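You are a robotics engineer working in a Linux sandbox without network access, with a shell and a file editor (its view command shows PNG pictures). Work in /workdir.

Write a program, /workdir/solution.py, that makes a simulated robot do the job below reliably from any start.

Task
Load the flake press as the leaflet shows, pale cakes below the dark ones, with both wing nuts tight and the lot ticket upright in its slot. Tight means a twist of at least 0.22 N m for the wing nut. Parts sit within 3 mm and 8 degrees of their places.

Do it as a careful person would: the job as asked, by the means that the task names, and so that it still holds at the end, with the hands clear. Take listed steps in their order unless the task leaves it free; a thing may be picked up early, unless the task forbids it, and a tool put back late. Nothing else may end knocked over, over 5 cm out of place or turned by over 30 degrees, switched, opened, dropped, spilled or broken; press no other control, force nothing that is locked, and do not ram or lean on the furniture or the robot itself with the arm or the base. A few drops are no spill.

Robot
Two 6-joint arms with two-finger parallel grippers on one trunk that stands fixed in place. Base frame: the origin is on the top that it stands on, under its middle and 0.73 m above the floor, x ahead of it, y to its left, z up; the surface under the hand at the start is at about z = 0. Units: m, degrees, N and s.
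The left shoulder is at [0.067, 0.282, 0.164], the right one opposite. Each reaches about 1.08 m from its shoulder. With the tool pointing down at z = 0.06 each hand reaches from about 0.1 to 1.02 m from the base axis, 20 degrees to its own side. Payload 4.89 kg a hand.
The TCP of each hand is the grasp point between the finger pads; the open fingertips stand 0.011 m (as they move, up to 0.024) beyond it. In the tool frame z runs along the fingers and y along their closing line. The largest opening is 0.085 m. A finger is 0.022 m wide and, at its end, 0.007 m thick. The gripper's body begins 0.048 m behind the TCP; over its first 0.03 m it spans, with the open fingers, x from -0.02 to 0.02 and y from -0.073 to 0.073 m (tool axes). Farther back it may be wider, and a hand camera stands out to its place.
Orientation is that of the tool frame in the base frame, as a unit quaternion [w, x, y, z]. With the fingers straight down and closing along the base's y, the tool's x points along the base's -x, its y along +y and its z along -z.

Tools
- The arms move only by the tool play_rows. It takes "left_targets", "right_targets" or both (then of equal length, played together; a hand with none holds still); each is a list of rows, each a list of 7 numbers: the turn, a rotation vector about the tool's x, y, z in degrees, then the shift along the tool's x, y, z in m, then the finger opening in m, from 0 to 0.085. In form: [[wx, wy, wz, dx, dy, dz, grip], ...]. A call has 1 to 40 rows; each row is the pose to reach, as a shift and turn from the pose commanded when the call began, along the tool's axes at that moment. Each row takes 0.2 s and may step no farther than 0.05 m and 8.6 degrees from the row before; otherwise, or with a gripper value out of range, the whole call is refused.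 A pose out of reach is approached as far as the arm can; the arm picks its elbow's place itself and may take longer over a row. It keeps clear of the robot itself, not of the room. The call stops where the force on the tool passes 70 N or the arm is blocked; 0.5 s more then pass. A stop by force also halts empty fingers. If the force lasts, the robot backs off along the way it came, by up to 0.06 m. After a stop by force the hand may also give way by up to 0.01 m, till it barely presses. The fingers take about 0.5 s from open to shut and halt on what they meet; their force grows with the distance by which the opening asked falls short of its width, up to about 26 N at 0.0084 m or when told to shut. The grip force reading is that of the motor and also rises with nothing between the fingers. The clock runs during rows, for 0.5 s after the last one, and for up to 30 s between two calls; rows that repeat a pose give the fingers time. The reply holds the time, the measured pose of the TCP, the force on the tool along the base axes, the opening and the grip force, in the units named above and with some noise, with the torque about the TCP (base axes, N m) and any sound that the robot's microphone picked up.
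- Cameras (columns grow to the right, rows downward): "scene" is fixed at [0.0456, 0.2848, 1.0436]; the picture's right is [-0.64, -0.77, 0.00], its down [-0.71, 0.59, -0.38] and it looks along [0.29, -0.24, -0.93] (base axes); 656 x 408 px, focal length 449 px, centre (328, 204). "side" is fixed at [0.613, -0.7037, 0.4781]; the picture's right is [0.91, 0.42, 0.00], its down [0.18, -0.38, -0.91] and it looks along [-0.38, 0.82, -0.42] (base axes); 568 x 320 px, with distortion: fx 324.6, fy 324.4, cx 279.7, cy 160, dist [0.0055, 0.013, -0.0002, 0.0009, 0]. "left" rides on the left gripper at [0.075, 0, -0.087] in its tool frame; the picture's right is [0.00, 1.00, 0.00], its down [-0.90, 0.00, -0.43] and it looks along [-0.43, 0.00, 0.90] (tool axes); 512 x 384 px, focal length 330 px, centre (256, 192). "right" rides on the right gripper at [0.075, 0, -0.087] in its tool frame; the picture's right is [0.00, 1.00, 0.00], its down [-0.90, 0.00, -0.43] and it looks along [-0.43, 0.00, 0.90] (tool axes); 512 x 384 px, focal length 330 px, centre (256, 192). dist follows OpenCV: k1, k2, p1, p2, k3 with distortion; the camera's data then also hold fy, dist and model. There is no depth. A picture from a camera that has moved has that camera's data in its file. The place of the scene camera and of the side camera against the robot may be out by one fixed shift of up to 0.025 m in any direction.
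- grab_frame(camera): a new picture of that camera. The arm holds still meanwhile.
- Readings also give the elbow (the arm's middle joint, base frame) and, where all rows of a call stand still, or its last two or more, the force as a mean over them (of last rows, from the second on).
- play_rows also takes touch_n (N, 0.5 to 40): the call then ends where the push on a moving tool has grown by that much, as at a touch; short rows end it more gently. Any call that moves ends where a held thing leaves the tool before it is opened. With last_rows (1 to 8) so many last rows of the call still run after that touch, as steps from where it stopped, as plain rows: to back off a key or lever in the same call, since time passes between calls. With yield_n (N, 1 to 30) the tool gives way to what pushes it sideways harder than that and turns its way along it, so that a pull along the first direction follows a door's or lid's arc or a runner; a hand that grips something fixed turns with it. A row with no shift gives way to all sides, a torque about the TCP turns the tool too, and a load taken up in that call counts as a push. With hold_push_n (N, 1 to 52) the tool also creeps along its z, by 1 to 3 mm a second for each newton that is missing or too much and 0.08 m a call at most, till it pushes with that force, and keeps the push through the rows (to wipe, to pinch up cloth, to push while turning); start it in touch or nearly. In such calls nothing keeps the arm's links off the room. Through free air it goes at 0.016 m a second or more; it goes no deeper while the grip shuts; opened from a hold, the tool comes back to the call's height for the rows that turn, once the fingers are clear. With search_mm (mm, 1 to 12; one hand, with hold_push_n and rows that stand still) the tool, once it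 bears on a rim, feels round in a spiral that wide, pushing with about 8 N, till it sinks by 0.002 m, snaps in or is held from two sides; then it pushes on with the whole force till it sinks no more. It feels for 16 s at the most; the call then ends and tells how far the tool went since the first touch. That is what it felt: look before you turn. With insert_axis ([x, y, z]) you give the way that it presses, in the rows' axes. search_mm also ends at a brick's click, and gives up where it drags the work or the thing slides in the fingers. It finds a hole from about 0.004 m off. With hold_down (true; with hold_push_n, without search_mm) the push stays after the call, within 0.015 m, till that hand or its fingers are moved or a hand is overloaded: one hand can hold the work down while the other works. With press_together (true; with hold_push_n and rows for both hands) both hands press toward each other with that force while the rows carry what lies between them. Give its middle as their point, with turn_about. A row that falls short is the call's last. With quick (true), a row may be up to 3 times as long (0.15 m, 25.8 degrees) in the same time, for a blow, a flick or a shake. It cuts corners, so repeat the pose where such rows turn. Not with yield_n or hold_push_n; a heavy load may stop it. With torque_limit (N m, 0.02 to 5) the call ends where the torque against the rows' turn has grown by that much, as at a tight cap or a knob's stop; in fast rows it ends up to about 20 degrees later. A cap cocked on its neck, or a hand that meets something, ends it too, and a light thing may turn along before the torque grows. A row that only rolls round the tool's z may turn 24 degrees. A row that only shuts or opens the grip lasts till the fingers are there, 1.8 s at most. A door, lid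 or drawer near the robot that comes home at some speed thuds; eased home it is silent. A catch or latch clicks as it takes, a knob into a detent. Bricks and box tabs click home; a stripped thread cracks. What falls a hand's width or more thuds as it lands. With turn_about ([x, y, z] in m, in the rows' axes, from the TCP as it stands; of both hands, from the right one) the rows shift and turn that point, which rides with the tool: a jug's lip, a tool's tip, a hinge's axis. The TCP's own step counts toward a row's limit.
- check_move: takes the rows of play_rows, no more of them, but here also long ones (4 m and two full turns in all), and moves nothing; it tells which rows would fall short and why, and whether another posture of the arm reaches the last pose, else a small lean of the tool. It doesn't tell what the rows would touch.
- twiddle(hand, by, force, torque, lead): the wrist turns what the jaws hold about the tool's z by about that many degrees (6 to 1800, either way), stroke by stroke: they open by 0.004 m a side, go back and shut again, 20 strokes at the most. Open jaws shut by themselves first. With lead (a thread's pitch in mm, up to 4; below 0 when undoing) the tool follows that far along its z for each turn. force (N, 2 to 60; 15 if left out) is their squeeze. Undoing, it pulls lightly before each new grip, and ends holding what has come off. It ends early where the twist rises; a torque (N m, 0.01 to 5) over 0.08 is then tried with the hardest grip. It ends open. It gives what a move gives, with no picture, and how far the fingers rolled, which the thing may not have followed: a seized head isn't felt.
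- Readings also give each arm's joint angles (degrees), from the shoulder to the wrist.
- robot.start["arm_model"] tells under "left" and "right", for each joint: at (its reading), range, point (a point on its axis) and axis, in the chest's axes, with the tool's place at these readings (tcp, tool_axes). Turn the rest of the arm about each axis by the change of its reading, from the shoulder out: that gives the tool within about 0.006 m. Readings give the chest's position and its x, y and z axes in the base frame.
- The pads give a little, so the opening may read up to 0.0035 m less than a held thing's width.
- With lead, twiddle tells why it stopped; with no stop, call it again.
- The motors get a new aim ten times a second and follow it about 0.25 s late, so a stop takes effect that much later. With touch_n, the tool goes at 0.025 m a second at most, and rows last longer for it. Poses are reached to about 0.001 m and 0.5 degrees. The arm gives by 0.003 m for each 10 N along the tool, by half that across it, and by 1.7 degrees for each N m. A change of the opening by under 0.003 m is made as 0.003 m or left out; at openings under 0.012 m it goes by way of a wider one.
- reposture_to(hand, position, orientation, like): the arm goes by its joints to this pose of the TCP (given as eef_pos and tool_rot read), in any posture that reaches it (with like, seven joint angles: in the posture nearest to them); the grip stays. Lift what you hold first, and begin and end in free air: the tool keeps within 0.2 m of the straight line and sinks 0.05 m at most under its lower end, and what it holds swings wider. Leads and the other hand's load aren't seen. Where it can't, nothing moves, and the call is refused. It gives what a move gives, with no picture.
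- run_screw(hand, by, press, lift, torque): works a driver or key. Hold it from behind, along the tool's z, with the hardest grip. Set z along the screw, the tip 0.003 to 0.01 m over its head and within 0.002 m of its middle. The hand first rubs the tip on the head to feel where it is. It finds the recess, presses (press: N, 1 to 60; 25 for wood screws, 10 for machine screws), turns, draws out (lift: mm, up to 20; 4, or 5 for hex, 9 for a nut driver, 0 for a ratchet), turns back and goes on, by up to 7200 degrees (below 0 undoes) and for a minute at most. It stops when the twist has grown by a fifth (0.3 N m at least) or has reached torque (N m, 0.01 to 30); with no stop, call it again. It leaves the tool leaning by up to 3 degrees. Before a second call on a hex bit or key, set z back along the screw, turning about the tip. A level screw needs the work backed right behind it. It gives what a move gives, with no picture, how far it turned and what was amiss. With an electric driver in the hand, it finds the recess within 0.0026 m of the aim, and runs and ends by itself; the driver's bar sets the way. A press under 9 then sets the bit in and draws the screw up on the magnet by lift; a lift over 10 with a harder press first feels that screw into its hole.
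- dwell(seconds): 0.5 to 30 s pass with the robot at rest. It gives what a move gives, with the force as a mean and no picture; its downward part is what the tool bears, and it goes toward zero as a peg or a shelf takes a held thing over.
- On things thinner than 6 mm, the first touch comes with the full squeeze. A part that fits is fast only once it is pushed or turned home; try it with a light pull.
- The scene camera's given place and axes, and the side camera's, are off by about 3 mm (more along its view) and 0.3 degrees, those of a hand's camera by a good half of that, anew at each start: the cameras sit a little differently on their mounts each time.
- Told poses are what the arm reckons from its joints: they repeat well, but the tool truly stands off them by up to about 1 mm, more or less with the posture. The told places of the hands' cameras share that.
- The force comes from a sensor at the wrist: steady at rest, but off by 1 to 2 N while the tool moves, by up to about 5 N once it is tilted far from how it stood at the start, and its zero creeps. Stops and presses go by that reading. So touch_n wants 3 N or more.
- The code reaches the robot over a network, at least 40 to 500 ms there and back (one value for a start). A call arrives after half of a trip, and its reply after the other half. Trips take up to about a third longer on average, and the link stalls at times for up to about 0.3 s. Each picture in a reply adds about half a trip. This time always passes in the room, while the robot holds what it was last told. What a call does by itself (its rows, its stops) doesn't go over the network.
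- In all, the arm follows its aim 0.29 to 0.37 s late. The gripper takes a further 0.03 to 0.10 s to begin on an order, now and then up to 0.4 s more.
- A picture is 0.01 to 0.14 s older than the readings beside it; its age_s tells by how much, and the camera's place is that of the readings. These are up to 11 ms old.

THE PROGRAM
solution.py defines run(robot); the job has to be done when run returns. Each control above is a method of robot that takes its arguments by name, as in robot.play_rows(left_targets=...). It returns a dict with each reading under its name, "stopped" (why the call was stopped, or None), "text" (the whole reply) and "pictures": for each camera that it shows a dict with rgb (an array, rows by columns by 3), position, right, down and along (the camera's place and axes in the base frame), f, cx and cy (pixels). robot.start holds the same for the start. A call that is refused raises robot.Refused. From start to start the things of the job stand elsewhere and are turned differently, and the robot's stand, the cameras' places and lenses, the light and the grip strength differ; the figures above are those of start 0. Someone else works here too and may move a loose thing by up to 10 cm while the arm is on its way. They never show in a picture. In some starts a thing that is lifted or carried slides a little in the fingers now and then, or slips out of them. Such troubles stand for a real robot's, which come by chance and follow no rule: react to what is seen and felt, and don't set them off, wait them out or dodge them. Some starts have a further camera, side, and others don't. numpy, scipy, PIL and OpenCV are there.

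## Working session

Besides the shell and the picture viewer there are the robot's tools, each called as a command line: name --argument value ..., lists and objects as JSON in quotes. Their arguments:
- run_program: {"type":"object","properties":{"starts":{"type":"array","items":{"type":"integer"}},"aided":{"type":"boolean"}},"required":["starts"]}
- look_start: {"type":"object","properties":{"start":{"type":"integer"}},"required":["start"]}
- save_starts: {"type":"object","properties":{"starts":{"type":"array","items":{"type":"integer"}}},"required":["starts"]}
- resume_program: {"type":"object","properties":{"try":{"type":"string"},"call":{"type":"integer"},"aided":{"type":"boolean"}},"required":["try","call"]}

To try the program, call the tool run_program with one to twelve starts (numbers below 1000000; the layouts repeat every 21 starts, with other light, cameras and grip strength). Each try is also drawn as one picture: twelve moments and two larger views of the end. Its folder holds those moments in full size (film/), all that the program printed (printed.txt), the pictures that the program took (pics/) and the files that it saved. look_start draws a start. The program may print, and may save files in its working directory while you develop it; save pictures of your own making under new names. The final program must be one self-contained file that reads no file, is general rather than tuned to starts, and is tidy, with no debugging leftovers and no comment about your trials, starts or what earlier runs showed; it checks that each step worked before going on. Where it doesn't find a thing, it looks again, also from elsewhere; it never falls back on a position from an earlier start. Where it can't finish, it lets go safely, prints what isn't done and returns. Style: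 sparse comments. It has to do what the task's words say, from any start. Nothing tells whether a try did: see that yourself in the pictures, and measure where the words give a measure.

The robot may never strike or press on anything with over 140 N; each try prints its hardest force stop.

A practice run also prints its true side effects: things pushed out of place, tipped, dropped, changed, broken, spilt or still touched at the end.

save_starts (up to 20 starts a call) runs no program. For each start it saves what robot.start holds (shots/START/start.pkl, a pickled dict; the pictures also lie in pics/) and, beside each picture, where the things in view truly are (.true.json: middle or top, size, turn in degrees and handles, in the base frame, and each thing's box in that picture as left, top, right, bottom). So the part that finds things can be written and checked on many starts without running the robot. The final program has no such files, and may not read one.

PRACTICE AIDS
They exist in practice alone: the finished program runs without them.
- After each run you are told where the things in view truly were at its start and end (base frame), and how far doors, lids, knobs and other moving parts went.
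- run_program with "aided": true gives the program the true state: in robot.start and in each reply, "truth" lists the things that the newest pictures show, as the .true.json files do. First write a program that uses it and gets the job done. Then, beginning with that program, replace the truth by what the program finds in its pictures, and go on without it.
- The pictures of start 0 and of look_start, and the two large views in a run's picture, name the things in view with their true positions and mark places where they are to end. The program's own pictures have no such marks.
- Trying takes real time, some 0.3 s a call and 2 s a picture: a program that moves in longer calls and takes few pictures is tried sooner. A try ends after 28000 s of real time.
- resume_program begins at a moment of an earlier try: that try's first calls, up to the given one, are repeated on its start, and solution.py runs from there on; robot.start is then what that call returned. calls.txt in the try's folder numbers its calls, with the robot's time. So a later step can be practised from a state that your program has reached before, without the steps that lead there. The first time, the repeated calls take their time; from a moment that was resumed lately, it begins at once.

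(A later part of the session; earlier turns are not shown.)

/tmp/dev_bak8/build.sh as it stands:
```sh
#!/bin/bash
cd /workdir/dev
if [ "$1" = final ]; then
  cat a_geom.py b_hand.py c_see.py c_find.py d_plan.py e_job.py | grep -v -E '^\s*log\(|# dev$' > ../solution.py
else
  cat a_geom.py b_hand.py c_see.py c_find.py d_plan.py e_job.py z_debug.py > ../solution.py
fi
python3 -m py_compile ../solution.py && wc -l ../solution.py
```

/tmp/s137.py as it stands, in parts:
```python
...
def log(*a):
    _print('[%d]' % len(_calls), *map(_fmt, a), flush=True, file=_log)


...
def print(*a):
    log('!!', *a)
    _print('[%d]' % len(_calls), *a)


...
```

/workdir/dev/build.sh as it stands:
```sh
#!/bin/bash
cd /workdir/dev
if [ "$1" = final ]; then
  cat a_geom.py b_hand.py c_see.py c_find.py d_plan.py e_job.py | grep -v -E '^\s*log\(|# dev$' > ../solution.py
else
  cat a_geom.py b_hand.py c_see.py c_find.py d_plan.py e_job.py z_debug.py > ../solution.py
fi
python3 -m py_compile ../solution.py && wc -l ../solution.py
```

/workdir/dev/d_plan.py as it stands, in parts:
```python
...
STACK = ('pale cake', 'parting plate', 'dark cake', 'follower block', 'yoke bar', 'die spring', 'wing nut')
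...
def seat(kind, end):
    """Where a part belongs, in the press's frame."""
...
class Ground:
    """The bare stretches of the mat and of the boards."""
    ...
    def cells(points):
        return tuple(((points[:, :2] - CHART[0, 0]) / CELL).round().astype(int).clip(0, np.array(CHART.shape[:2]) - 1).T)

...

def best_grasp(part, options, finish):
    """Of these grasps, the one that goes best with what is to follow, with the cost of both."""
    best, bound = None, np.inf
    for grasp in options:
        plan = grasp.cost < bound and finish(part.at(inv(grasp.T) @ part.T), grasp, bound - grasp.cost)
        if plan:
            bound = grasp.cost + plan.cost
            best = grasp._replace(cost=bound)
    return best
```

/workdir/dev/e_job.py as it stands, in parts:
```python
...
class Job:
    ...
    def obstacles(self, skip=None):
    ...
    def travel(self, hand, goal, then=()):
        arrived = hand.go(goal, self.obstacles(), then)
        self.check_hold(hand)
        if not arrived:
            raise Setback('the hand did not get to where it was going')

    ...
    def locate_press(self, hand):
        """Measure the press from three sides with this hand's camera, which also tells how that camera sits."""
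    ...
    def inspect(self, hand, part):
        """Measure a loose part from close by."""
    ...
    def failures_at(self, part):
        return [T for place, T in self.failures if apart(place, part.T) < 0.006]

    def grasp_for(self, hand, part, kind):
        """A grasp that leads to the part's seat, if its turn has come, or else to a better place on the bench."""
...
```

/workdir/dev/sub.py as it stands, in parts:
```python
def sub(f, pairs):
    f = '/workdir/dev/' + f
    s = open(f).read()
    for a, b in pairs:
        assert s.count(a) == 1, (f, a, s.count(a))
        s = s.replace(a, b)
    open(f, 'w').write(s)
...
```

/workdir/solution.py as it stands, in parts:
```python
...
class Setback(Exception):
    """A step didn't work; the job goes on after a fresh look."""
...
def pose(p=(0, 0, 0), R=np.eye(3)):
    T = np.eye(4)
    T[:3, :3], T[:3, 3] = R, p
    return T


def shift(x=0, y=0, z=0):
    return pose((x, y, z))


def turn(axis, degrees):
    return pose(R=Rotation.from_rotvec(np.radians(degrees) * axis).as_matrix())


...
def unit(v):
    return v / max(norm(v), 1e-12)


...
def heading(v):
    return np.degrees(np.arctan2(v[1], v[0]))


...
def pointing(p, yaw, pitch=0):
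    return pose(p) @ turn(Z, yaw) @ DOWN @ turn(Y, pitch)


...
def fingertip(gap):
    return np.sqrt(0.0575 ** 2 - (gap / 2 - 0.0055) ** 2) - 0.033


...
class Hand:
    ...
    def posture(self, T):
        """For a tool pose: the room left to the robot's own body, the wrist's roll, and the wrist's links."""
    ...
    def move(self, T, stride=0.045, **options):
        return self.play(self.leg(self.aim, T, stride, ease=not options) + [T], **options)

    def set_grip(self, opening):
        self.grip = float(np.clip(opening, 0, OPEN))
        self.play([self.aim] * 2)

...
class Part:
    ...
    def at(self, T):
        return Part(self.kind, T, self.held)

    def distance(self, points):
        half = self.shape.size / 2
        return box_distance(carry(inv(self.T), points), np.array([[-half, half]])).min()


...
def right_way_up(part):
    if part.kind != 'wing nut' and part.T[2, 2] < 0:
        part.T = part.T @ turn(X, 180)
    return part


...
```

```bash
cd /workdir; sed -n 1150,1465p solution.py
```

```text
UNMEASURABLE = ValueError, IndexError, ArithmeticError, cv2.error  # from a picture that shows too little


class Job:
    def __init__(self, robot):
        self.hands = [Hand(robot, side) for side in ('left', 'right')]
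        self.troubles = Setback, robot.Refused, *UNMEASURABLE
        self.active, self.located_by, self.just_located = self.hands[0], None, False
        self.leaflet = self.press = self.bare = None
        self.boards, self.loose, self.stands, self.doubted, self.failures = [], [], [], [], []
        self.seated = {}
        self.nut_holds = {}
        self.tight = False

    # what is where

    @property
    def assembly(self):
        return [Part(kind, self.press.T @ T) for (kind, _), T in self.seated.items()]

    def besides(self, part=None):
        return [other for other in (self.press, *self.assembly, *self.loose) if other is not part]

    def open_ends(self, kind):
        return [end for end in ENDS[kind] if (kind, end) not in self.seated]

    def obstacles(self, skip=None):
        groups = [(np.zeros((1, 3)), 0)] + [(points, MM) for points in self.stands]
        groups += [(part.skin, 2 * MM) for part in self.loose if part is not skip]
        if self.press:
            groups += [(part.skin, 0.3 * MM) for part in (self.press, *self.assembly)]
        if self.leaflet is not None:
            low, high = (np.linspace(*edge, 60) for edge in self.leaflet[:4].reshape(2, 2, 3))
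            groups.append((np.linspace(low, high, 40).reshape(-1, 3), 0.01))
        return Obstacles(groups, self.boards)

    def travel(self, hand, goal, then=()):
        arrived = hand.go(goal, self.obstacles(), then)
        self.check_hold(hand)
        if not arrived:
            raise Setback('the hand did not get to where it was going')

    def take_over(self, hand):
        if self.active is not hand:
            self.travel(self.active, self.active.home)
        self.active = hand

    def survey(self, wide):
        views = []
        for hand in sorted(self.hands, key=lambda hand: hand is not self.active):
            self.take_over(hand)
            views += [hand.look() for x, y in LOOKOUTS[:4 if wide else 2]
                      if hand.go(shift(x, y * hand.sign, 0.48) @ OVERHEAD, self.obstacles())]
        if self.leaflet is None:
            self.leaflet = find_leaflet(views)
        for view in views:
            view.blind |= cloth(view) | view.cover([self.leaflet] * (self.leaflet is not None), 4)
        if len(self.boards) < 2:
            self.boards = find_boards(views)
        self.spot_press(views)
        self.check_seats(self.locate_press(self.active))
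        wanted = {kind: len(self.open_ends(kind)) - sum(bool(h.load) and h.load.kind == kind for h in self.hands) for kind in ENDS}
        found = find_parts(views, [kind for kind in ENDS if wanted[kind]], [self.press, *self.assembly], self.obstacles().floor,
                           0.3 if wide else 0.45)
        found.sort(key=lambda part: sum(other.kind == part.kind and apart(other.T, part.T) < 0.015 for other in self.doubted))
        self.loose = [part for kind in ENDS for part in [p for p in found if p.kind == kind][:wanted[kind]]]
        self.stands = self.stands or [points for points in map(stand_under, self.loose) if len(points)]
        for view in views:
            hidden = view.cover([solid for part in self.loose for solid in part.solids], 4)
            view.maps['bare'] = np.max([view.tint('mat'), view.tint('wood'), hidden], axis=0)
        self.bare = (chart(views, 'bare', 0.005) > 0.1) & within(shift(0.33, 0), (0.2, 0.56))

    def spot_press(self, views):
        if self.press and match(self.press, views, self.assembly) > 0.4:
            return
        T = find_press(views)
        if T is None:
            raise Setback('the press is not in sight')
        if self.press and T[:3, 0] @ self.press.T[:3, 0] < 0:
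            T = T @ turn(Z, 180)
        self.press, self.located_by = fit(Part('press', T), views, FLAT, (6, 4, 3, 2)), None

    def locate_press(self, hand):
        """Measure the press from three sides with this hand's camera, which also tells how that camera sits."""
        self.located_by = None
        above = (*self.press.T[:2, 3], 0.23 if hand.load else 0.19)
        views = [hand.look() for yaw in (-100, 0, 100) if hand.go(pointing(above, yaw - 30 * hand.sign), self.obstacles())]
        others = self.besides(self.press)
        sides = [fit(self.press.at(self.press.T @ turn(Z, yaw)), views, FLAT, (12, 8, 6, 4, 3), others) for yaw in (0, 180)]
        press = sides[0] if self.seated else max(sides, key=lambda side: slot_darkness(side, views, others))
        press = fit(press, views, FLAT, (4, 3, 3, 2, 2, 1.5), others, calibrate=None if hand.calibrated else hand)
        if len(views) < 2 or press.score < 0.4:
            raise Setback('the press is not where it was seen')
        self.press, self.located_by, self.just_located, hand.calibrated = press, hand, True, True
        return views

    def shows_seated(self, views, kind, end):
        part = Part(kind, self.press.T @ seat(kind, end))
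        others = [other for other in self.besides() if apart(other.T, part.T) > MM]
        seen = fit(part, views, (3, 3, 1, 3, 3, 5) if len(views) == 1 else (4, 4, 4, 8, 8, 8), (8, 5, 3, 2, 2), others)
        return seen.score > 0.25 and apart(seen.T, part.T) < 0.003 and angle(seen.T[:3, 2], Z) < 8

    def check_seats(self, views):
        """A part that left the fingers over the press may have fallen into place."""
        kind = self.next_step()
        if kind in ENDS and kind != 'wing nut':
            for end in self.open_ends(kind):
                if self.shows_seated(views, kind, end):
                    self.seated[kind, end] = seat(kind, end)

    def press_in_place(self, view):
        others = self.besides(self.press)
        seen = fit(self.press, [view], (0.7, 0.7, 0.01, 0.01, 0.01, 0.4), (3, 2), others)
        trusted, self.just_located = self.just_located, False
        return trusted or edge_share(seen, view, others, least=50) > 0.25

    def inspect(self, hand, part):
        """Measure a loose part from close by."""
        self.doubted.append(part)
        views, others, obstacles = [], self.besides(part), self.obstacles()
        for yaw, pitch in VIEWPOINTS:
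            R = pointing((0, 0, 0), yaw * hand.sign, pitch)
            T = pose(part.T[:3, 3] - carry(R @ CAMERA, (0, -0.012, 0.26 if part.kind == 'yoke bar' else 0.2))) @ R
            eye = (T @ CAMERA)[:3, 3]
            if len(views) < 3 and all(angle(eye - part.T[:3, 3], v.T[:3, 3] - part.T[:3, 3]) > 25 for v in views):
                if all(hand.room(T, obstacles, gap) > 0.005 for gap in (0, 0.04, OPEN)) and hand.go(T, obstacles):
                    views.append(hand.look())
        if len(views) < 2:
            raise Setback(f'the {part.kind} cannot be seen from close by')
        seen = scrutinise(part, views, others, obstacles.floor)
        if not seen:
            raise Setback(f'the {part.kind} is not where it was seen')
        self.doubted.pop()
        part.T, part.measured = (print_on_top(seen, views, others) if part.kind == 'lot ticket' else seen).T, True

    # taking a part

    def failures_at(self, part):
        return [T for place, T in self.failures if apart(place, part.T) < 0.006]

    def grasp_for(self, hand, part, kind):
        """A grasp that leads to the part's seat, if its turn has come, or else to a better place on the bench."""
        obstacles, failed = self.obstacles(part), self.failures_at(part)
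        if len(failed) % 3 == 2:
            return None  # it is time to shift it some other way
        ground = Ground(self.bare, obstacles)
        options = grasps(hand, part, ground, failed)
        ends = self.open_ends(kind) if part.kind == kind else []
        direct = best_grasp(part, options, lambda load, grasp, bound: fitting(
            hand, load, grasp.width, self.press.T, ends, obstacles, bound))
        if direct or not options:
            return direct
        spots = ground.spots(hand, part)
        return best_grasp(part, options, lambda load, grasp, bound: next(stagings(
            hand, load, grasp.width, grasp.T[2, :3], spots, ground, bound), None))

    def choose(self, kind):
        """The hand and the part to go for: one of this kind, or else one that lies in its way."""
        wanted = [part for part in self.loose if part.foot > 0.015 and touches(part, self.press)]
        wanted = wanted or sorted((part for part in self.loose if part.kind == kind), key=lambda part: -norm(part.T[:2, 3]))
        if not wanted:
            raise Setback(f'no {kind} is in sight')
        gaps = {part: wanted[0].distance(part.skin) for part in self.loose if part not in wanted}
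        for part in wanted + [part for part in sorted(gaps, key=gaps.get) if gaps[part] < 0.035]:
            for hand in self.hands_for(part):
                if not part.measured or self.grasp_for(hand, part, kind):
                    return hand, part
        return None, wanted[0]

    def hands_for(self, part):
        return sorted(self.hands, key=lambda hand: -hand.sign * part.T[1, 3])

    def drag(self, part):
        self.failures.append((part.T, np.eye(4)))
        ground = Ground(self.bare, self.obstacles(part))
        ways = ((hand, *way) for hand in self.hands_for(part) for way in drags(hand, part, ground))
        hand, start, end = next(ways, (None,) * 3)
        if not hand or part.slotted:
            raise Setback(f'no hand can take the {part.kind}')
        self.take_over(hand)
        hand.set_grip(0)
        self.travel(hand, shift(z=0.03) @ start, [start, end])
        if hand.move(shift(z=-0.006) @ start, 0.003, touch_n=3):
            raise Setback(f'the {part.kind} has been moved')
        hand.move(shift(z=-0.002) @ hand.aim)
        hand.move(end @ inv(start) @ hand.aim, 0.005, touch_n=12)
        part.T, part.measured = end @ inv(start) @ part.T, False
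        hand.move(shift(z=0.04) @ hand.aim)

    def level(self, hand, part, grasp):
        """A nut that lies on one wing twists out of the fingers, so the fingertips first press its other wing down."""
        self.failures.append((part.T, np.eye(4)))
        hand.set_grip(0.029)
        self.travel(hand, grasp.T @ shift(z=-0.03), [grasp.T])
        hand.move(grasp.T @ shift(z=-0.006), 0.002, touch_n=3)
        hand.move(grasp.T @ shift(z=-0.045))

    def fetch(self, kind):
        hand, part = self.choose(kind)
        if not hand:
            return self.drag(part)
        self.take_over(hand)
        if self.located_by is not hand:
            self.locate_press(hand)
        self.inspect(hand, part)
        grasp = self.grasp_for(hand, part, kind)
        if not grasp:
            return
        if part.kind == 'wing nut' and abs(part.T[2, 2]) < 0.2 < abs(part.T[2, 0]) and not self.failures_at(part):
            return self.level(hand, part, grasp)
        self.failures.append((part.T, grasp.T))
        hand.set_grip(grasp.opening)
        self.travel(hand, grasp.T @ shift(z=-0.045), [grasp.T])
        view, others = hand.look(), self.besides(part)
        seen = fit(part, [view], NEAR, (12, 8, 5, 3, 2, 2), others)
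        if in_sight(part, part.shape.skin, view, others).mean() > 0.05 and (seen.score < 0.3 or apart(seen.T, part.T) > 0.003):
            raise Setback(f'the {part.kind} has been moved')
        hand.move(grasp.T, 0.004, touch_n=5)
        if apart(hand.T, grasp.T) > 0.0025:
            raise Setback(f'the fingers met something on their way to the {part.kind}')
        if part.kind == 'wing nut' and not part.upright:  # its wing tips are barely off the ground
            hand.move(grasp.T @ shift(z=0.009), MM, touch_n=3)
            hand.move(hand.T @ shift(z=fingertip(grasp.opening) - fingertip(grasp.width)))
        hand.close_on(grasp.width)
        if not -0.0035 < hand.gap - grasp.width < 0.003 or hand.gap < 0.002:
            raise Setback(f'the fingers missed the {part.kind}')
        held = inv(grasp.T) @ part.T
        held[[0, 2], 3] = (inv(hand.T) @ part.T)[[0, 2], 3]
        hand.load, hand.width, hand.taken_at = Part(part.kind, held, True), hand.gap, part.T
        self.loose.remove(part)
        lifted = pose(0.03 * (part.T[:3, 2] if part.slotted else Z)) @ hand.aim
        hand.move(lifted if hand.posture(lifted)[0] >= 0 else hand.aim @ shift(z=-0.035))
        self.check_hold(hand)
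        self.failures.pop()

    def check_hold(self, hand):
        if hand.lost_load:
            raise Setback(f'the {hand.load.kind} has slipped out of the fingers')

    def measure_hold(self, hand, view):
        """See whether the part has slid along the fingers or turned between them; True if it hasn't."""
        thought = hand.load.at(hand.T @ hand.load.T)
        if thought.kind == 'lot ticket' and hand.width < 0.01:
            return True  # it shows only its edge
        pads = hand.T @ shift(z=fingertip(hand.width) - 0.005)
        across = 0.001 if thought.kind in ON_STUD else 1  # one picture doesn't tell a small part's distance

        def moved(slide, tilt):
            return thought.at(pads @ shift(z=slide * MM) @ turn(Y, tilt) @ inv(pads) @ thought.T)

        def sought(guess):
            return fit(guess, [view], (8 * across, 0.3, 8, 0.3, 12, 0.3), (30, 20, 12, 8, 5), frame=pads)

        def rated(guesses):
            guesses = [fit(guess, [view], (across, 0.7, 1, 0.3, 2, 0.3), (3, 3, 2), frame=pads) for guess in guesses]
            return guesses, np.array([edge_share(guess, view) + guess.score for guess in guesses])

        guesses, merits = rated([moved(slide, tilt) for slide in (0, 2.5, 5, 8) for tilt in (0, -5, 5, -10, 10)] + [sought(thought)])
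        if merits.max() < 0.75:
            guesses, merits = rated(guesses + [sought(moved(slide, tilt)) for slide in (0, 10, 20) for tilt in range(-90, 91, 15)])
        held = inv(hand.T) @ guesses[0 if merits[0] > merits.max() - 0.08 else merits.argmax()].T
        held[1, 3] = hand.load.T[1, 3]
        before, after = view.project(thought.skin), view.project(thought.at(hand.T @ held).skin)
        strayed = np.percentile(norm(after - before, axis=1)[view.sees(before, True)], 90)
        if strayed >= 5:
            hand.load.T = held
        elif thought.kind == 'yoke bar':
            hand.load.T[0, 3] = held[0, 3]
        return strayed < 5

    # putting it in

    def deliver(self, hand, kind):
        self.check_hold(hand)
        if self.located_by is not hand:
            self.locate_press(hand)
        load, obstacles = hand.load, self.obstacles()
        plan = load.kind == kind and fitting(hand, load, hand.width, self.press.T, self.open_ends(kind), obstacles)
        if not plan:
            return self.set_down(hand)
        T = plan.goal @ inv(load.T)
        self.travel(hand, shift(z=hover_height(plan.goal, kind)) @ T, [T])
        view = hand.look()
        if not self.press_in_place(view):
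            self.located_by = None
        if self.measure_hold(hand, view) and self.located_by:
            self.insert(hand, plan)

    def place_for(self, hand):
        """Where to set the load down: so that it stands, or else so that the next grasp can stand it up."""
        load, ground = hand.load, Ground(self.bare, self.obstacles())
        was_up = (hand.taken_at @ inv(load.T))[2, :3]
        spots = ground.spots(hand, load.at(hand.T @ load.T))
        tried = []
        for plan in itertools.islice(stagings(hand, load, hand.width, was_up, spots, ground), 30):
            follow_up = plan if plan.cost < AS_IT_LAY else self.grasp_for(hand, Part(load.kind, plan.goal), load.kind)
            if follow_up and follow_up.cost < AS_IT_LAY:
                return plan
            tried.append(plan)
        return tried[0] if tried else Plan(0, hand.taken_at, None)

    def set_down(self, hand):
        load, plan = hand.load, self.place_for(hand)
        T = plan.goal @ inv(load.T)
        self.travel(hand, shift(z=0.03) @ T, [T])
        if not self.measure_hold(hand, hand.look()):
            return
        self.lower(hand, T, 5)
        if hand.T[2, 3] > T[2, 3] + 0.008 and not load.balked:
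            load.balked = True  # if it touches early once more, it hangs lower than was thought
            raise Setback(f'something lies where the {load.kind} was to be set down')
        part = right_way_up(Part(load.kind, plan.goal))
        hand.release(0.012)
        self.loose.append(part)
        hand.move(hand.aim @ shift(z=-0.045))
```

```bash
cd /workdir; cat dev/z_debug.py; ls runs/057_start500013/pics | grep png | wc -l; ls runs/057_start500013/pics | grep png | sed -n 40,130p | tr '\n' ' '; grep grab runs/057_start500013/calls.txt | sed -n 40,110p | awk '{printf "%s:%s ", $1,$2}'
```

```text
import pickle, traceback


def _fmt(a):
    if isinstance(a, np.ndarray) and a.shape == (4, 4):
        return '<%s yaw %.1f tilt %.1f>' % (_fmt(a[:3, 3] * 1000), heading(a[:3, 0]), angle(a[:3, 2], Z))
    if isinstance(a, np.ndarray):
        return str(a.round(1).tolist())
    if isinstance(a, (list, tuple)):
        return '(' + ' '.join(map(_fmt, a)) + ')'
    return '%.4g' % a if isinstance(a, float) else str(a)


_calls = []


def log(*a):
    _print('[%d]' % len(_calls), *map(_fmt, a), flush=True, file=_log)


_print, _log = print, open('log.txt', 'w')


def print(*a):
    log('!!', *a)
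    _print('[%d]' % len(_calls), *a)


class _Recorder:
    def __init__(self, robot):
        self._robot, self.Refused, self.start = robot, robot.Refused, robot.start

    def __getattr__(self, name):
        def call(**kw):
            try:
                r = getattr(self._robot, name)(**kw)
            except self.Refused as e:
                _calls.append((name, kw, str(e)))
                raise
            slim = dict(r)
            slim['pictures'] = {k: dict(p, rgb=cv2.imencode('.png', p['rgb'])[1]) for k, p in r.get('pictures', {}).items()}
            _calls.append((name, kw, slim))
            if r.get('stopped') and 'as much as was asked' not in r['stopped'] or 'out of reach' in r['text'] and name != 'check_move':
                log('  STOP', r.get('stopped') or r['text'][:200])
            for line in r['text'].split('\n'):
                if 'sound' in line or 'heard' in line:
                    log('  SOUND', line)
            return r
        return call


_run = run


def run(robot):
    try:
        _run(_Recorder(robot))
    except Exception:
        print(traceback.format_exc())
    pickle.dump([(n, kw, r if isinstance(r, str) else dict(r, pictures=None)) for n, kw, r in _calls], open('calls.pkl', 'wb'))
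    pickle.dump(_looks, open('looks.pkl', 'wb'))


_looks, _jobs = [], []
_look, _init = Hand.look, Job.__init__


def _new_init(self, robot):
    _init(self, robot)
    _jobs.append(self)


def _new_look(self):
    import sys
    view, job = _look(self), _jobs[0]
    f = sys._getframe(1)
    while f.f_code.co_name.startswith('<'):
        f = f.f_back
    part = f.f_locals.get('part')
    _looks.append(dict(call=len(_calls), tag=f.f_code.co_name, side=self.side, T=self.T, gap=self.gap, mount=self.mount.copy(), cast=self.cast,
                       load=self.load and (self.load.kind, self.load.T.copy()), press=job.press and job.press.T, seated=dict(job.seated),
                       part=(part.kind, part.T) if isinstance(part, Part) else None,
                       stands=job.stands, boards=job.boards, leaflet=job.leaflet, bare=job.bare,
                       loose=[(p.kind, p.T) for p in job.loose], pic=_calls[-1][2]['pictures'][self.side]))
    truth = _calls[-1][2].get('truth')
    if truth and self.load:
        p = (self.T @ self.load.T)[:3, 3]
        t = min((t for t in truth if 'centre' in t), key=lambda t: norm(t['centre'] - p))
        log('  TRUE hold', t['name'], self.T[:3, :3].T @ (t['centre'] - p) * 1000, 'tilt', t.get('tilt'))
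    return view


Hand.look, Job.__init__ = _new_look, _new_init
253
1058_right.png 1061_right.png 1065_right.png 1074_right.png 1081_right.png 1084_right.png 1087_right.png 1091_right.png 1101_right.png 1104_right.png 1107_right.png 1114_right.png 1117_right.png 1120_right.png 1124_right.png 112_left.png 1133_right.png 1140_right.png 1143_right.png 1146_right.png 1150_right.png 115_left.png 1160_right.png 1167_right.png 1170_right.png 1173_right.png 1177_right.png 1186_right.png 1193_right.png 1196_right.png 1199_right.png 119_left.png 1203_right.png 1213_right.png 1220_right.png 1223_right.png 1226_right.png 122_left.png 1230_right.png 1239_right.png 126_left.png 138_left.png 146_left.png 152_right.png 156_right.png 159_right.png 163_right.png 166_right.png 169_right.png 174_right.png 185_right.png 191_right.png 195_right.png 198_right.png 201_right.png 205_right.png 216_right.png 223_right.png 229_left.png 232_left.png 235_left.png 238_left.png 241_left.png 245_left.png 249_left.png 260_left.png 266_left.png 269_left.png 273_left.png 276_left.png 280_left.png 291_left.png 297_left.png 300_left.png 303_left.png 307_left.png 311_left.png 321_left.png 328_left.png 331_left.png 334_left.png 337_left.png 341_left.png 352_left.png 358_left.png 364_right.png 367_right.png 370_right.png 373_right.png 376_right.png 379_right.png 175:322.7 185:339.1 191:354.0 196:363.3 199:367.7 202:372.2 205:376.6 208:380.6 211:384.7 215:389.2 225:406.4 231:421.4 234:424.5 237:428.7 240:432.7 244:437.1 254:453.8 260:468.9 263:472.7 266:476.8 269:480.9 273:484.9 283:502.5 289:516.0 292:519.4 295:523.5 298:527.7 302:531.6 312:548.4 318:562.0 323:570.3 326:574.9 329:579.4 332:585.4 335:589.5 338:593.6 342:599.6 355:619.4 358:622.4 363:628.4 366:631.4 369:636.8 372:641.3 375:645.9 380:670.3 383:674.8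 386:679.4 389:685.2 392:689.2 395:693.3 399:701.0 407:715.6 414:728.2 417:732.4 420:736.4 424:745.1 433:766.6 440:779.2 443:783.3 446:787.4 450:796.1 459:817.8 466:830.3 469:834.4 472:838.4 476:846.9 485:868.6 492:881.0 495:885.1 498:889.2 502:897.9 
```

```bash
cd /workdir; python3 - <<'E'
import os,cv2,numpy as np
d='runs/057_start500013/pics/'
fs=sorted([f for f in os.listdir(d) if f.endswith('.png')],key=lambda f:int(f.split('_')[0]))
fs=[f for f in fs if 364<=int(f.split('_')[0])<=560]
print(len(fs))
ims=[]
for f in fs[:42]:
    im=cv2.resize(cv2.imread(d+f),(224,168)); cv2.putText(im,f[:-4],(2,14),0,0.45,(0,255,255),1); ims.append(im)
while len(ims)%7: ims.append(ims[0]*0)
cv2.imwrite('/tmp/m.png',np.vstack([np.hstack(ims[i:i+7]) for i in range(0,len(ims),7)]))
E
```

```text
42
```

View /tmp/m.png

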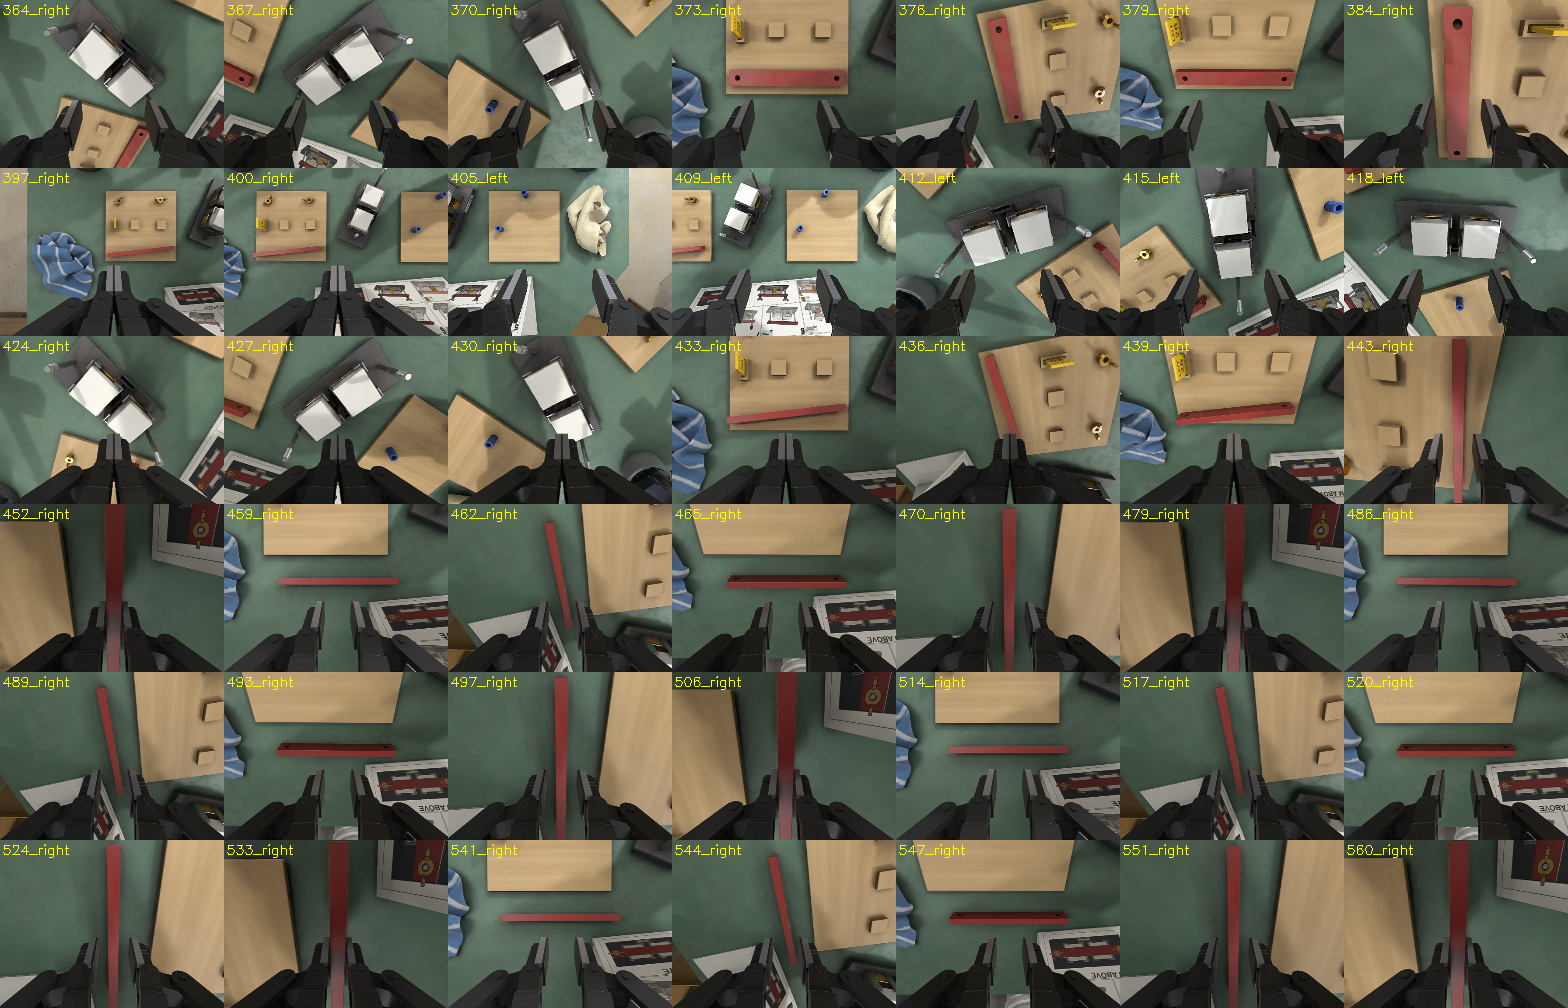

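```bash
cd /workdir/dev; cat sub.py; grep -n -A9 -E "^def (pointing|fingertip|hand_corners|heading|right_way_up|touches)" a_geom.py b_hand.py c_see.py c_find.py | cut -d- -f3- | cut -c1-170; grep -n -A22 "def room" b_hand.py; grep -n -A24 "def move" b_hand.py; grep -n -A48 "^class Part" c_see.py; grep -n "'yoke bar':" c_see.py a_geom.py
```

```text
def sub(f, pairs):
    f = '/workdir/dev/' + f
    s = open(f).read()
    for a, b in pairs:
        assert s.count(a) == 1, (f, a, s.count(a))
        s = s.replace(a, b)
    open(f, 'w').write(s)
def between(f, a, b, new):
    f = '/workdir/dev/' + f
    s = open(f).read()
    i = s.index(a); j = s.index(b, i) if b else len(s)
    open(f, 'w').write(s[:i] + new + s[j:])
a_geom.py:57:def heading(v):
    return np.degrees(np.arctan2(v[1], v[0]))


def wrap(degrees):
    return (degrees + 180) % 360 - 180


def swing(a, b):
    return unit(np.cross(a, b)) * angle(a, b)

a_geom.py:80:def pointing(p, yaw, pitch=0):
    return pose(p) @ turn(Z, yaw) @ DOWN @ turn(Y, pitch)


def segment_distance(points, a, b):
    t = np.clip((points - a) @ (b - a) / ((b - a) @ (b - a)), 0, 1)
    return norm(points - a - t[:, None] * (b - a), axis=1).min()


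# ---------------------------------------------------------------- shapes, drawn in mm

b_hand.py:10:def fingertip(gap):
    return np.sqrt(0.0575 ** 2 - (gap / 2 - 0.0055) ** 2) - 0.033


@lru_cache(None)
def hand_boxes(gap_mm):
    """The gripper in its tool frame as boxes (low corner, high corner); the pads come first."""
    h, tip = gap_mm / 2, fingertip(gap_mm * MM) / MM
    wide = 63 + 0.26 * h
    finger = [(11, h, h + 7.5, tip - 38, tip), (8, h + 7, h + 13.5, tip - 40, tip - 6),

b_hand.py:28:def hand_corners(gap):
    boxes = hand_boxes(round(gap / MM))
    picks = np.array(list(itertools.product((0, 1), repeat=3)))
    return boxes[:, picks, np.arange(3)]


def box_distance(points, boxes):
    beyond = np.abs(points[:, None] - boxes.mean(1)) - np.ptp(boxes, axis=1) / 2
    return (norm(beyond.clip(0), axis=2) + beyond.max(2).clip(None, 0)).min(1)


c_find.py:84:def right_way_up(part):
    if part.kind != 'wing nut' and part.T[2, 2] < 0:
        part.T = part.T @ turn(X, 180)
    return part


def print_on_top(ticket, views, others):
    """The ticket with its top at the end that bears the print."""
    lead = 0
    for view, face in itertools.product(views, (-2.05, 2.05)):

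c_find.py:106:def touches(part, other):
    return part.distance(other.skin) < 0.005


def settle(part, views, others):
    """Fit the part again as resting on the bench, a board or a pedestal, and level if it nearly is."""
    upward = max((s * axis for axis in part.T[:3, :3].T for s in (1, -1)), key=lambda axis: axis[2])
    slack = 7 if views[0].T[2, 3] > 0.35 else 3.5
    T = part.T
    if angle(upward, Z) < 1.7 * slack:
96:    def room(self, T, obstacles, gap=None, load=None):
97-        """How far the arm, the hand and what it holds stay from all else, less the margins."""
98-        room, _, links = self.posture(T)
99-        if room < 0:
100-            return room
101-        gap = self.gap if gap is None else gap
102-        points, margins = obstacles.points, obstacles.margins
103-        corners = carry(T, hand_corners(gap)).reshape(-1, 3)
104-        room = min(0.02, (corners[:, 2] - obstacles.floor(corners)).min() - 0.8 * MM)
105-        for a, b in links:
106-            room = min(room, min(a[2], b[2]) - 0.075)
107-            tall = points[points[:, 2] > min(a[2], b[2]) - 0.095][::3]
108-            if len(tall):
109-                room = min(room, segment_distance(tall, a, b) - 0.075)
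110-        local = carry(inv(T), points)
111-        near = (np.abs(local - (0.022, 0, -0.088)) < (0.1, 0.095, 0.133)).all(1)
112-        if room > 0 and near.any():
113-            room = min(room, (box_distance(local[near], hand_boxes(round(gap / MM))) - margins[near]).min())
114-        if room > 0 and load is not None:
115-            half = load.shape.size / 2
116-            local = carry(inv(load.T), local)
117-            near = (np.abs(local) < half + 0.03).all(1)
118-            if near.any():
166:    def move(self, T, stride=0.045, **options):
167-        return self.play(self.leg(self.aim, T, stride, ease=not options) + [T], **options)
168-
169-    def set_grip(self, opening):
170-        self.grip = float(np.clip(opening, 0, OPEN))
171-        self.play([self.aim] * 2)
172-
173-    def close_on(self, width):
174-        """Meet a thing of this width in small steps, lest it be flipped, and shut hard only if it is there."""
175-        for opening in width + np.array([0.004, 0, -0.004, -0.008]):
176-            if opening > 0.012:
177-                self.set_grip(opening)
178-        if self.gap > width - 0.0035:
179-            self.set_grip(0)
180-
181-    @property
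182-    def lost_load(self):
183-        return self.load is not None and abs(self.gap - self.width) > min(0.004, self.width / 2)
184-
185-    def release(self, spare):
186-        self.load = None
187-        self.set_grip(max(self.grip, self.gap + spare))
188-
189-    def roll(self, degrees, depth=0, pace=20, **options):
190-        count = int(np.ceil(abs(degrees) / pace))
14:class Part:
15-    def __init__(self, kind, T, held=False):
16-        self.kind, self.T, self.held = kind, T, held
17-        self.shape = PRESS if kind == 'press' else SHAPES[kind]
18-        self.colour = COLOURS[kind]
19-        self.score, self.measured, self.balked = 0, False, False
20-
21-    @property
22-    def upright(self):
23-        return self.T[2, 2] > 0.85
24-
25-    @property
26-    def slotted(self):
27-        return self.kind == 'lot ticket' and self.upright
28-
29-    @property
30-    def solids(self):
31-        return [carry(self.T, solid) for solid in self.shape.solids]
32-
33-    @property
34-    def skin(self):
35-        return carry(self.T, self.shape.skin)
36-
37-    @property
38-    def foot(self):
39-        return carry(self.T, self.shape.corners)[:, 2].min()
40-
41-    def at(self, T):
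42-        return Part(self.kind, T, self.held)
43-
44-    def distance(self, points):
45-        half = self.shape.size / 2
46-        return box_distance(carry(inv(self.T), points), np.array([[-half, half]])).min()
47-
48-
49-class View:
50-    def __init__(self, picture, hand):
51-        self.hand = hand
52-        self.told = pose(picture['position'], np.column_stack([picture[k] for k in ('right', 'down', 'along')]))
53-        self.f, self.centre = picture['f'], np.array([picture['cx'], picture['cy']]) - 0.5
54-        self.rgb = cv2.GaussianBlur(picture['rgb'].astype(np.float32), (0, 0), 0.7)
55-        light = np.log(self.rgb + 4)
56-        self.chroma, self.light = light[..., [0, 2]] - light[..., [1]], light[..., 1]
57-        self.maps = {}
58-        self.blind = self.cover(carry(hand.T, hand_corners(hand.gap)[:8]), 7)
59-        if hand.load:
60-            self.blind |= self.cover(hand.load.at(hand.T @ hand.load.T).solids, 10)
61-        if hand.cast is None:
62-            u, v = self.chroma[self.blind == 0].T
c_see.py:5:COLOURS = {'pale cake': 'yellow', 'wing nut': 'yellow', 'lot ticket': 'yellow', 'dark cake': 'brown', 'yoke bar': 'red',
a_geom.py:179:    'yoke bar': Shape([brick(208, 28, 12)],
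```

```bash
cd /workdir/dev; cp -r /workdir/dev /tmp/dev_v2; python3 - <<'E'
from sub import sub
sub('d_plan.py', [('''def best_grasp(part, options, finish):''', '''def topplings(hand, bar, ground):
    """Ways to push a bar off its edge with the shut fingertips, toward the barer side first: (from, to, the fallen bar)."""
    _, height, thickness = bar.shape.size
    across = unit(bar.T[:3, 2] * (1, 1, 0))
    falls = [(way, bar.at(pose((height + thickness) / 2 * way - (height - thickness) / 2 * Z) @ bar.T @ turn(X, 90)))
             for way in (across, -across)]
    for way, fallen in sorted(falls, key=lambda fall: -ground.clear[ground.cells(fall[1].skin)].clip(0, 0.01).mean()):
        tips, step = bar.T[:3, 3] + (height / 2 - 0.006) * Z - (thickness / 2 + 0.017) * way, 0.027 * way
        starts = [pointing(tips, heading(way) + yaw) @ shift(z=-fingertip(0)) for yaw in (-90, 90)]
        for T in sorted(starts, key=lambda T: abs(hand.posture(T)[1])):
            room = min(hand.room(pose(p) @ T, ground.obstacles, 0) for p in (0 * step, step, 0.03 * Z, step + 0.03 * Z))
            if min(room, fallen.distance(ground.obstacles.points)) > 0.002:
                yield T, pose(step) @ T, right_way_up(fallen)


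def best_grasp(part, options, finish):''')])
sub('e_job.py', [('''    def fetch(self, kind):
''', '''    def topple(self, hand, bar):
        """No grasp turns a bar about its length, so one that stands on its edge is pushed over; False if it has no room to fall."""
        start, end, fallen = next(topplings(hand, bar, Ground(self.bare, self.obstacles(bar))), (None,) * 3)
        log('  topple', bar.T, start, fallen and fallen.T)
        if not fallen or self.failures_at(bar):
            return False
        self.failures.append((bar.T, np.eye(4)))
        hand.set_grip(0)
        self.travel(hand, shift(z=0.03) @ start, [start, end])
        if not hand.move(start, 0.003, touch_n=3):
            raise Setback(f'the fingers met something beside the {bar.kind}')
        hand.move(end, 0.005, touch_n=8)
        bar.T, bar.measured = fallen.T, False
        hand.move(shift(z=0.04) @ hand.aim)
        return True

    def fetch(self, kind):
'''), ('''        self.inspect(hand, part)
        grasp = self.grasp_for(hand, part, kind)
''', '''        self.inspect(hand, part)
        if part.kind == 'yoke bar' and abs(part.T[2, 2]) < 0.3 and self.topple(hand, part):
            return
        grasp = self.grasp_for(hand, part, kind)
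''')])
E
cat > /tmp/preseat.py <<'E'

_check = Job.check_seats
def _preseat(self, views):
    if not self.seated:
        for kind in STACK[:4]:
            for end in (-1, 1):
                self.seated[kind, end] = seat(kind, end)
        views = self.locate_press(self.active)
    _check(self, views)
Job.check_seats = _preseat
_next = Job.next_step
Job.next_step = lambda self: None if ('yoke bar', 0) in self.seated else _next(self)
E
./build.sh; cat /tmp/preseat.py >> ../solution.py; sed -n 340,356p ../runs/057_start500013/calls.txt
```

```text
1812 ../solution.py
340 595.7 s check_move
341 599.4 s play_rows
342 599.6 s grab_frame
343 603.2 s play_rows
344 604.7 s play_rows
345 606.0 s play_rows
346 607.2 s play_rows
347 608.5 s play_rows
348 609.8 s play_rows
349 611.2 s play_rows
350 611.6 s check_move
351 613.7 s play_rows
352 615.2 s play_rows
353 615.4 s check_move
354 619.1 s play_rows
355 619.4 s grab_frame
356 619.7 s check_move
```

resume_program --try "057_start500013" --call 355

```text
start 500013: the program ran to its end; ended at 2294 s after 892 calls; force stops 0; side effects: none; picture: runs/058_start500013/film.png
truly, at the start (base frame, m): press bed middle [0.275, -0.016, 0.065], turned 157.0 degrees; pale leaf cake middle [0.205, 0.318, 0.019], turned -15.0 degrees; dark leaf cake middle [0.315, 0.3, 0.019], turned -95.0 degrees; parting plate middle [0.312, -0.185, 0.023], turned -90.0 degrees; follower block middle [0.397, 0.3, 0.025], turned -90.0 degrees; die spring middle [0.326, 0.152, 0.024], turned 75.0 degrees; pale leaf cake middle [0.202, 0.164, 0.019], turned 135.0 degrees; dark leaf cake middle [0.315, 0.215, 0.019], turned -85.0 degrees; parting plate middle [0.312, -0.27, 0.023], turned -90.0 degrees; follower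 block middle [0.397, 0.215, 0.025], turned -90.0 degrees; die spring middle [0.217, 0.231, 0.024], turned 151.0 degrees; yoke bar middle [0.4, -0.25, 0.017], turned -90.0 degrees; lot ticket middle [0.315, -0.335, 0.036], turned 180.0 degrees; wing nut middle [0.233, -0.19, 0.022], turned 90.0 degrees; wing nut middle [0.237, -0.322, 0.022], turned -39.0 degrees; flake press leaflet middle [0.594, 0.049, 0.133], turned -85.0 degrees
truly, at the end (base frame, m): press bed middle [0.275, -0.016, 0.065], turned 157.0 degrees; pale leaf cake middle [0.241, -0.002, 0.026], turned -23.0 degrees; dark leaf cake middle [0.309, -0.031, 0.047], turned -113.0 degrees; parting plate middle [0.242, -0.003, 0.036], turned -113.0 degrees; follower block middle [0.309, -0.031, 0.069], turned -113.0 degrees; die spring middle [0.326, 0.152, 0.024], turned 75.0 degrees; pale leaf cake middle [0.308, -0.031, 0.026], turned -23.0 degrees; dark leaf cake middle [0.243, -0.002, 0.047], turned -113.0 degrees; parting plate middle [0.309, -0.031, 0.036], turned 157.0 degrees; follower block middle [0.242, -0.003, 0.069], turned -113.0 degrees; die spring middle [0.217, 0.231, 0.024], turned 151.0 degrees; yoke bar middle [0.276, -0.017, 0.089], turned -23.0 degrees; lot ticket middle [0.315, -0.337, 0.036], turned -180.0 degrees; wing nut middle [0.231, -0.184, 0.022], turned 85.0 degrees; wing nut middle [0.327, -0.426, 0.011], turned -90.0 degrees; filter flannel middle [0.425, -0.503, 0.02], its own corners [[0.413, -0.508, 0.001], [0.348, -0.59, 0.01], [0.378, -0.591, 0.041], [0.547, -0.441, 0.001]], 26% lying open
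[101] Setback: something lies where the yoke bar was to be set down.
[187] Setback: the fingers met something on their way to the yoke bar.
[293] Setback: the fingers met something on their way to the yoke bar.
[381] Setback: something lies where the yoke bar was to be set down.
[741] Setback: the yoke bar has slipped out of the fingers.
[810] Setback: the yoke bar has slipped out of the fingers.
[892] Not done: 2 x die spring not in place, 2 x wing nut not in place, 1 x lot ticket not in place, wing nuts not tight
```

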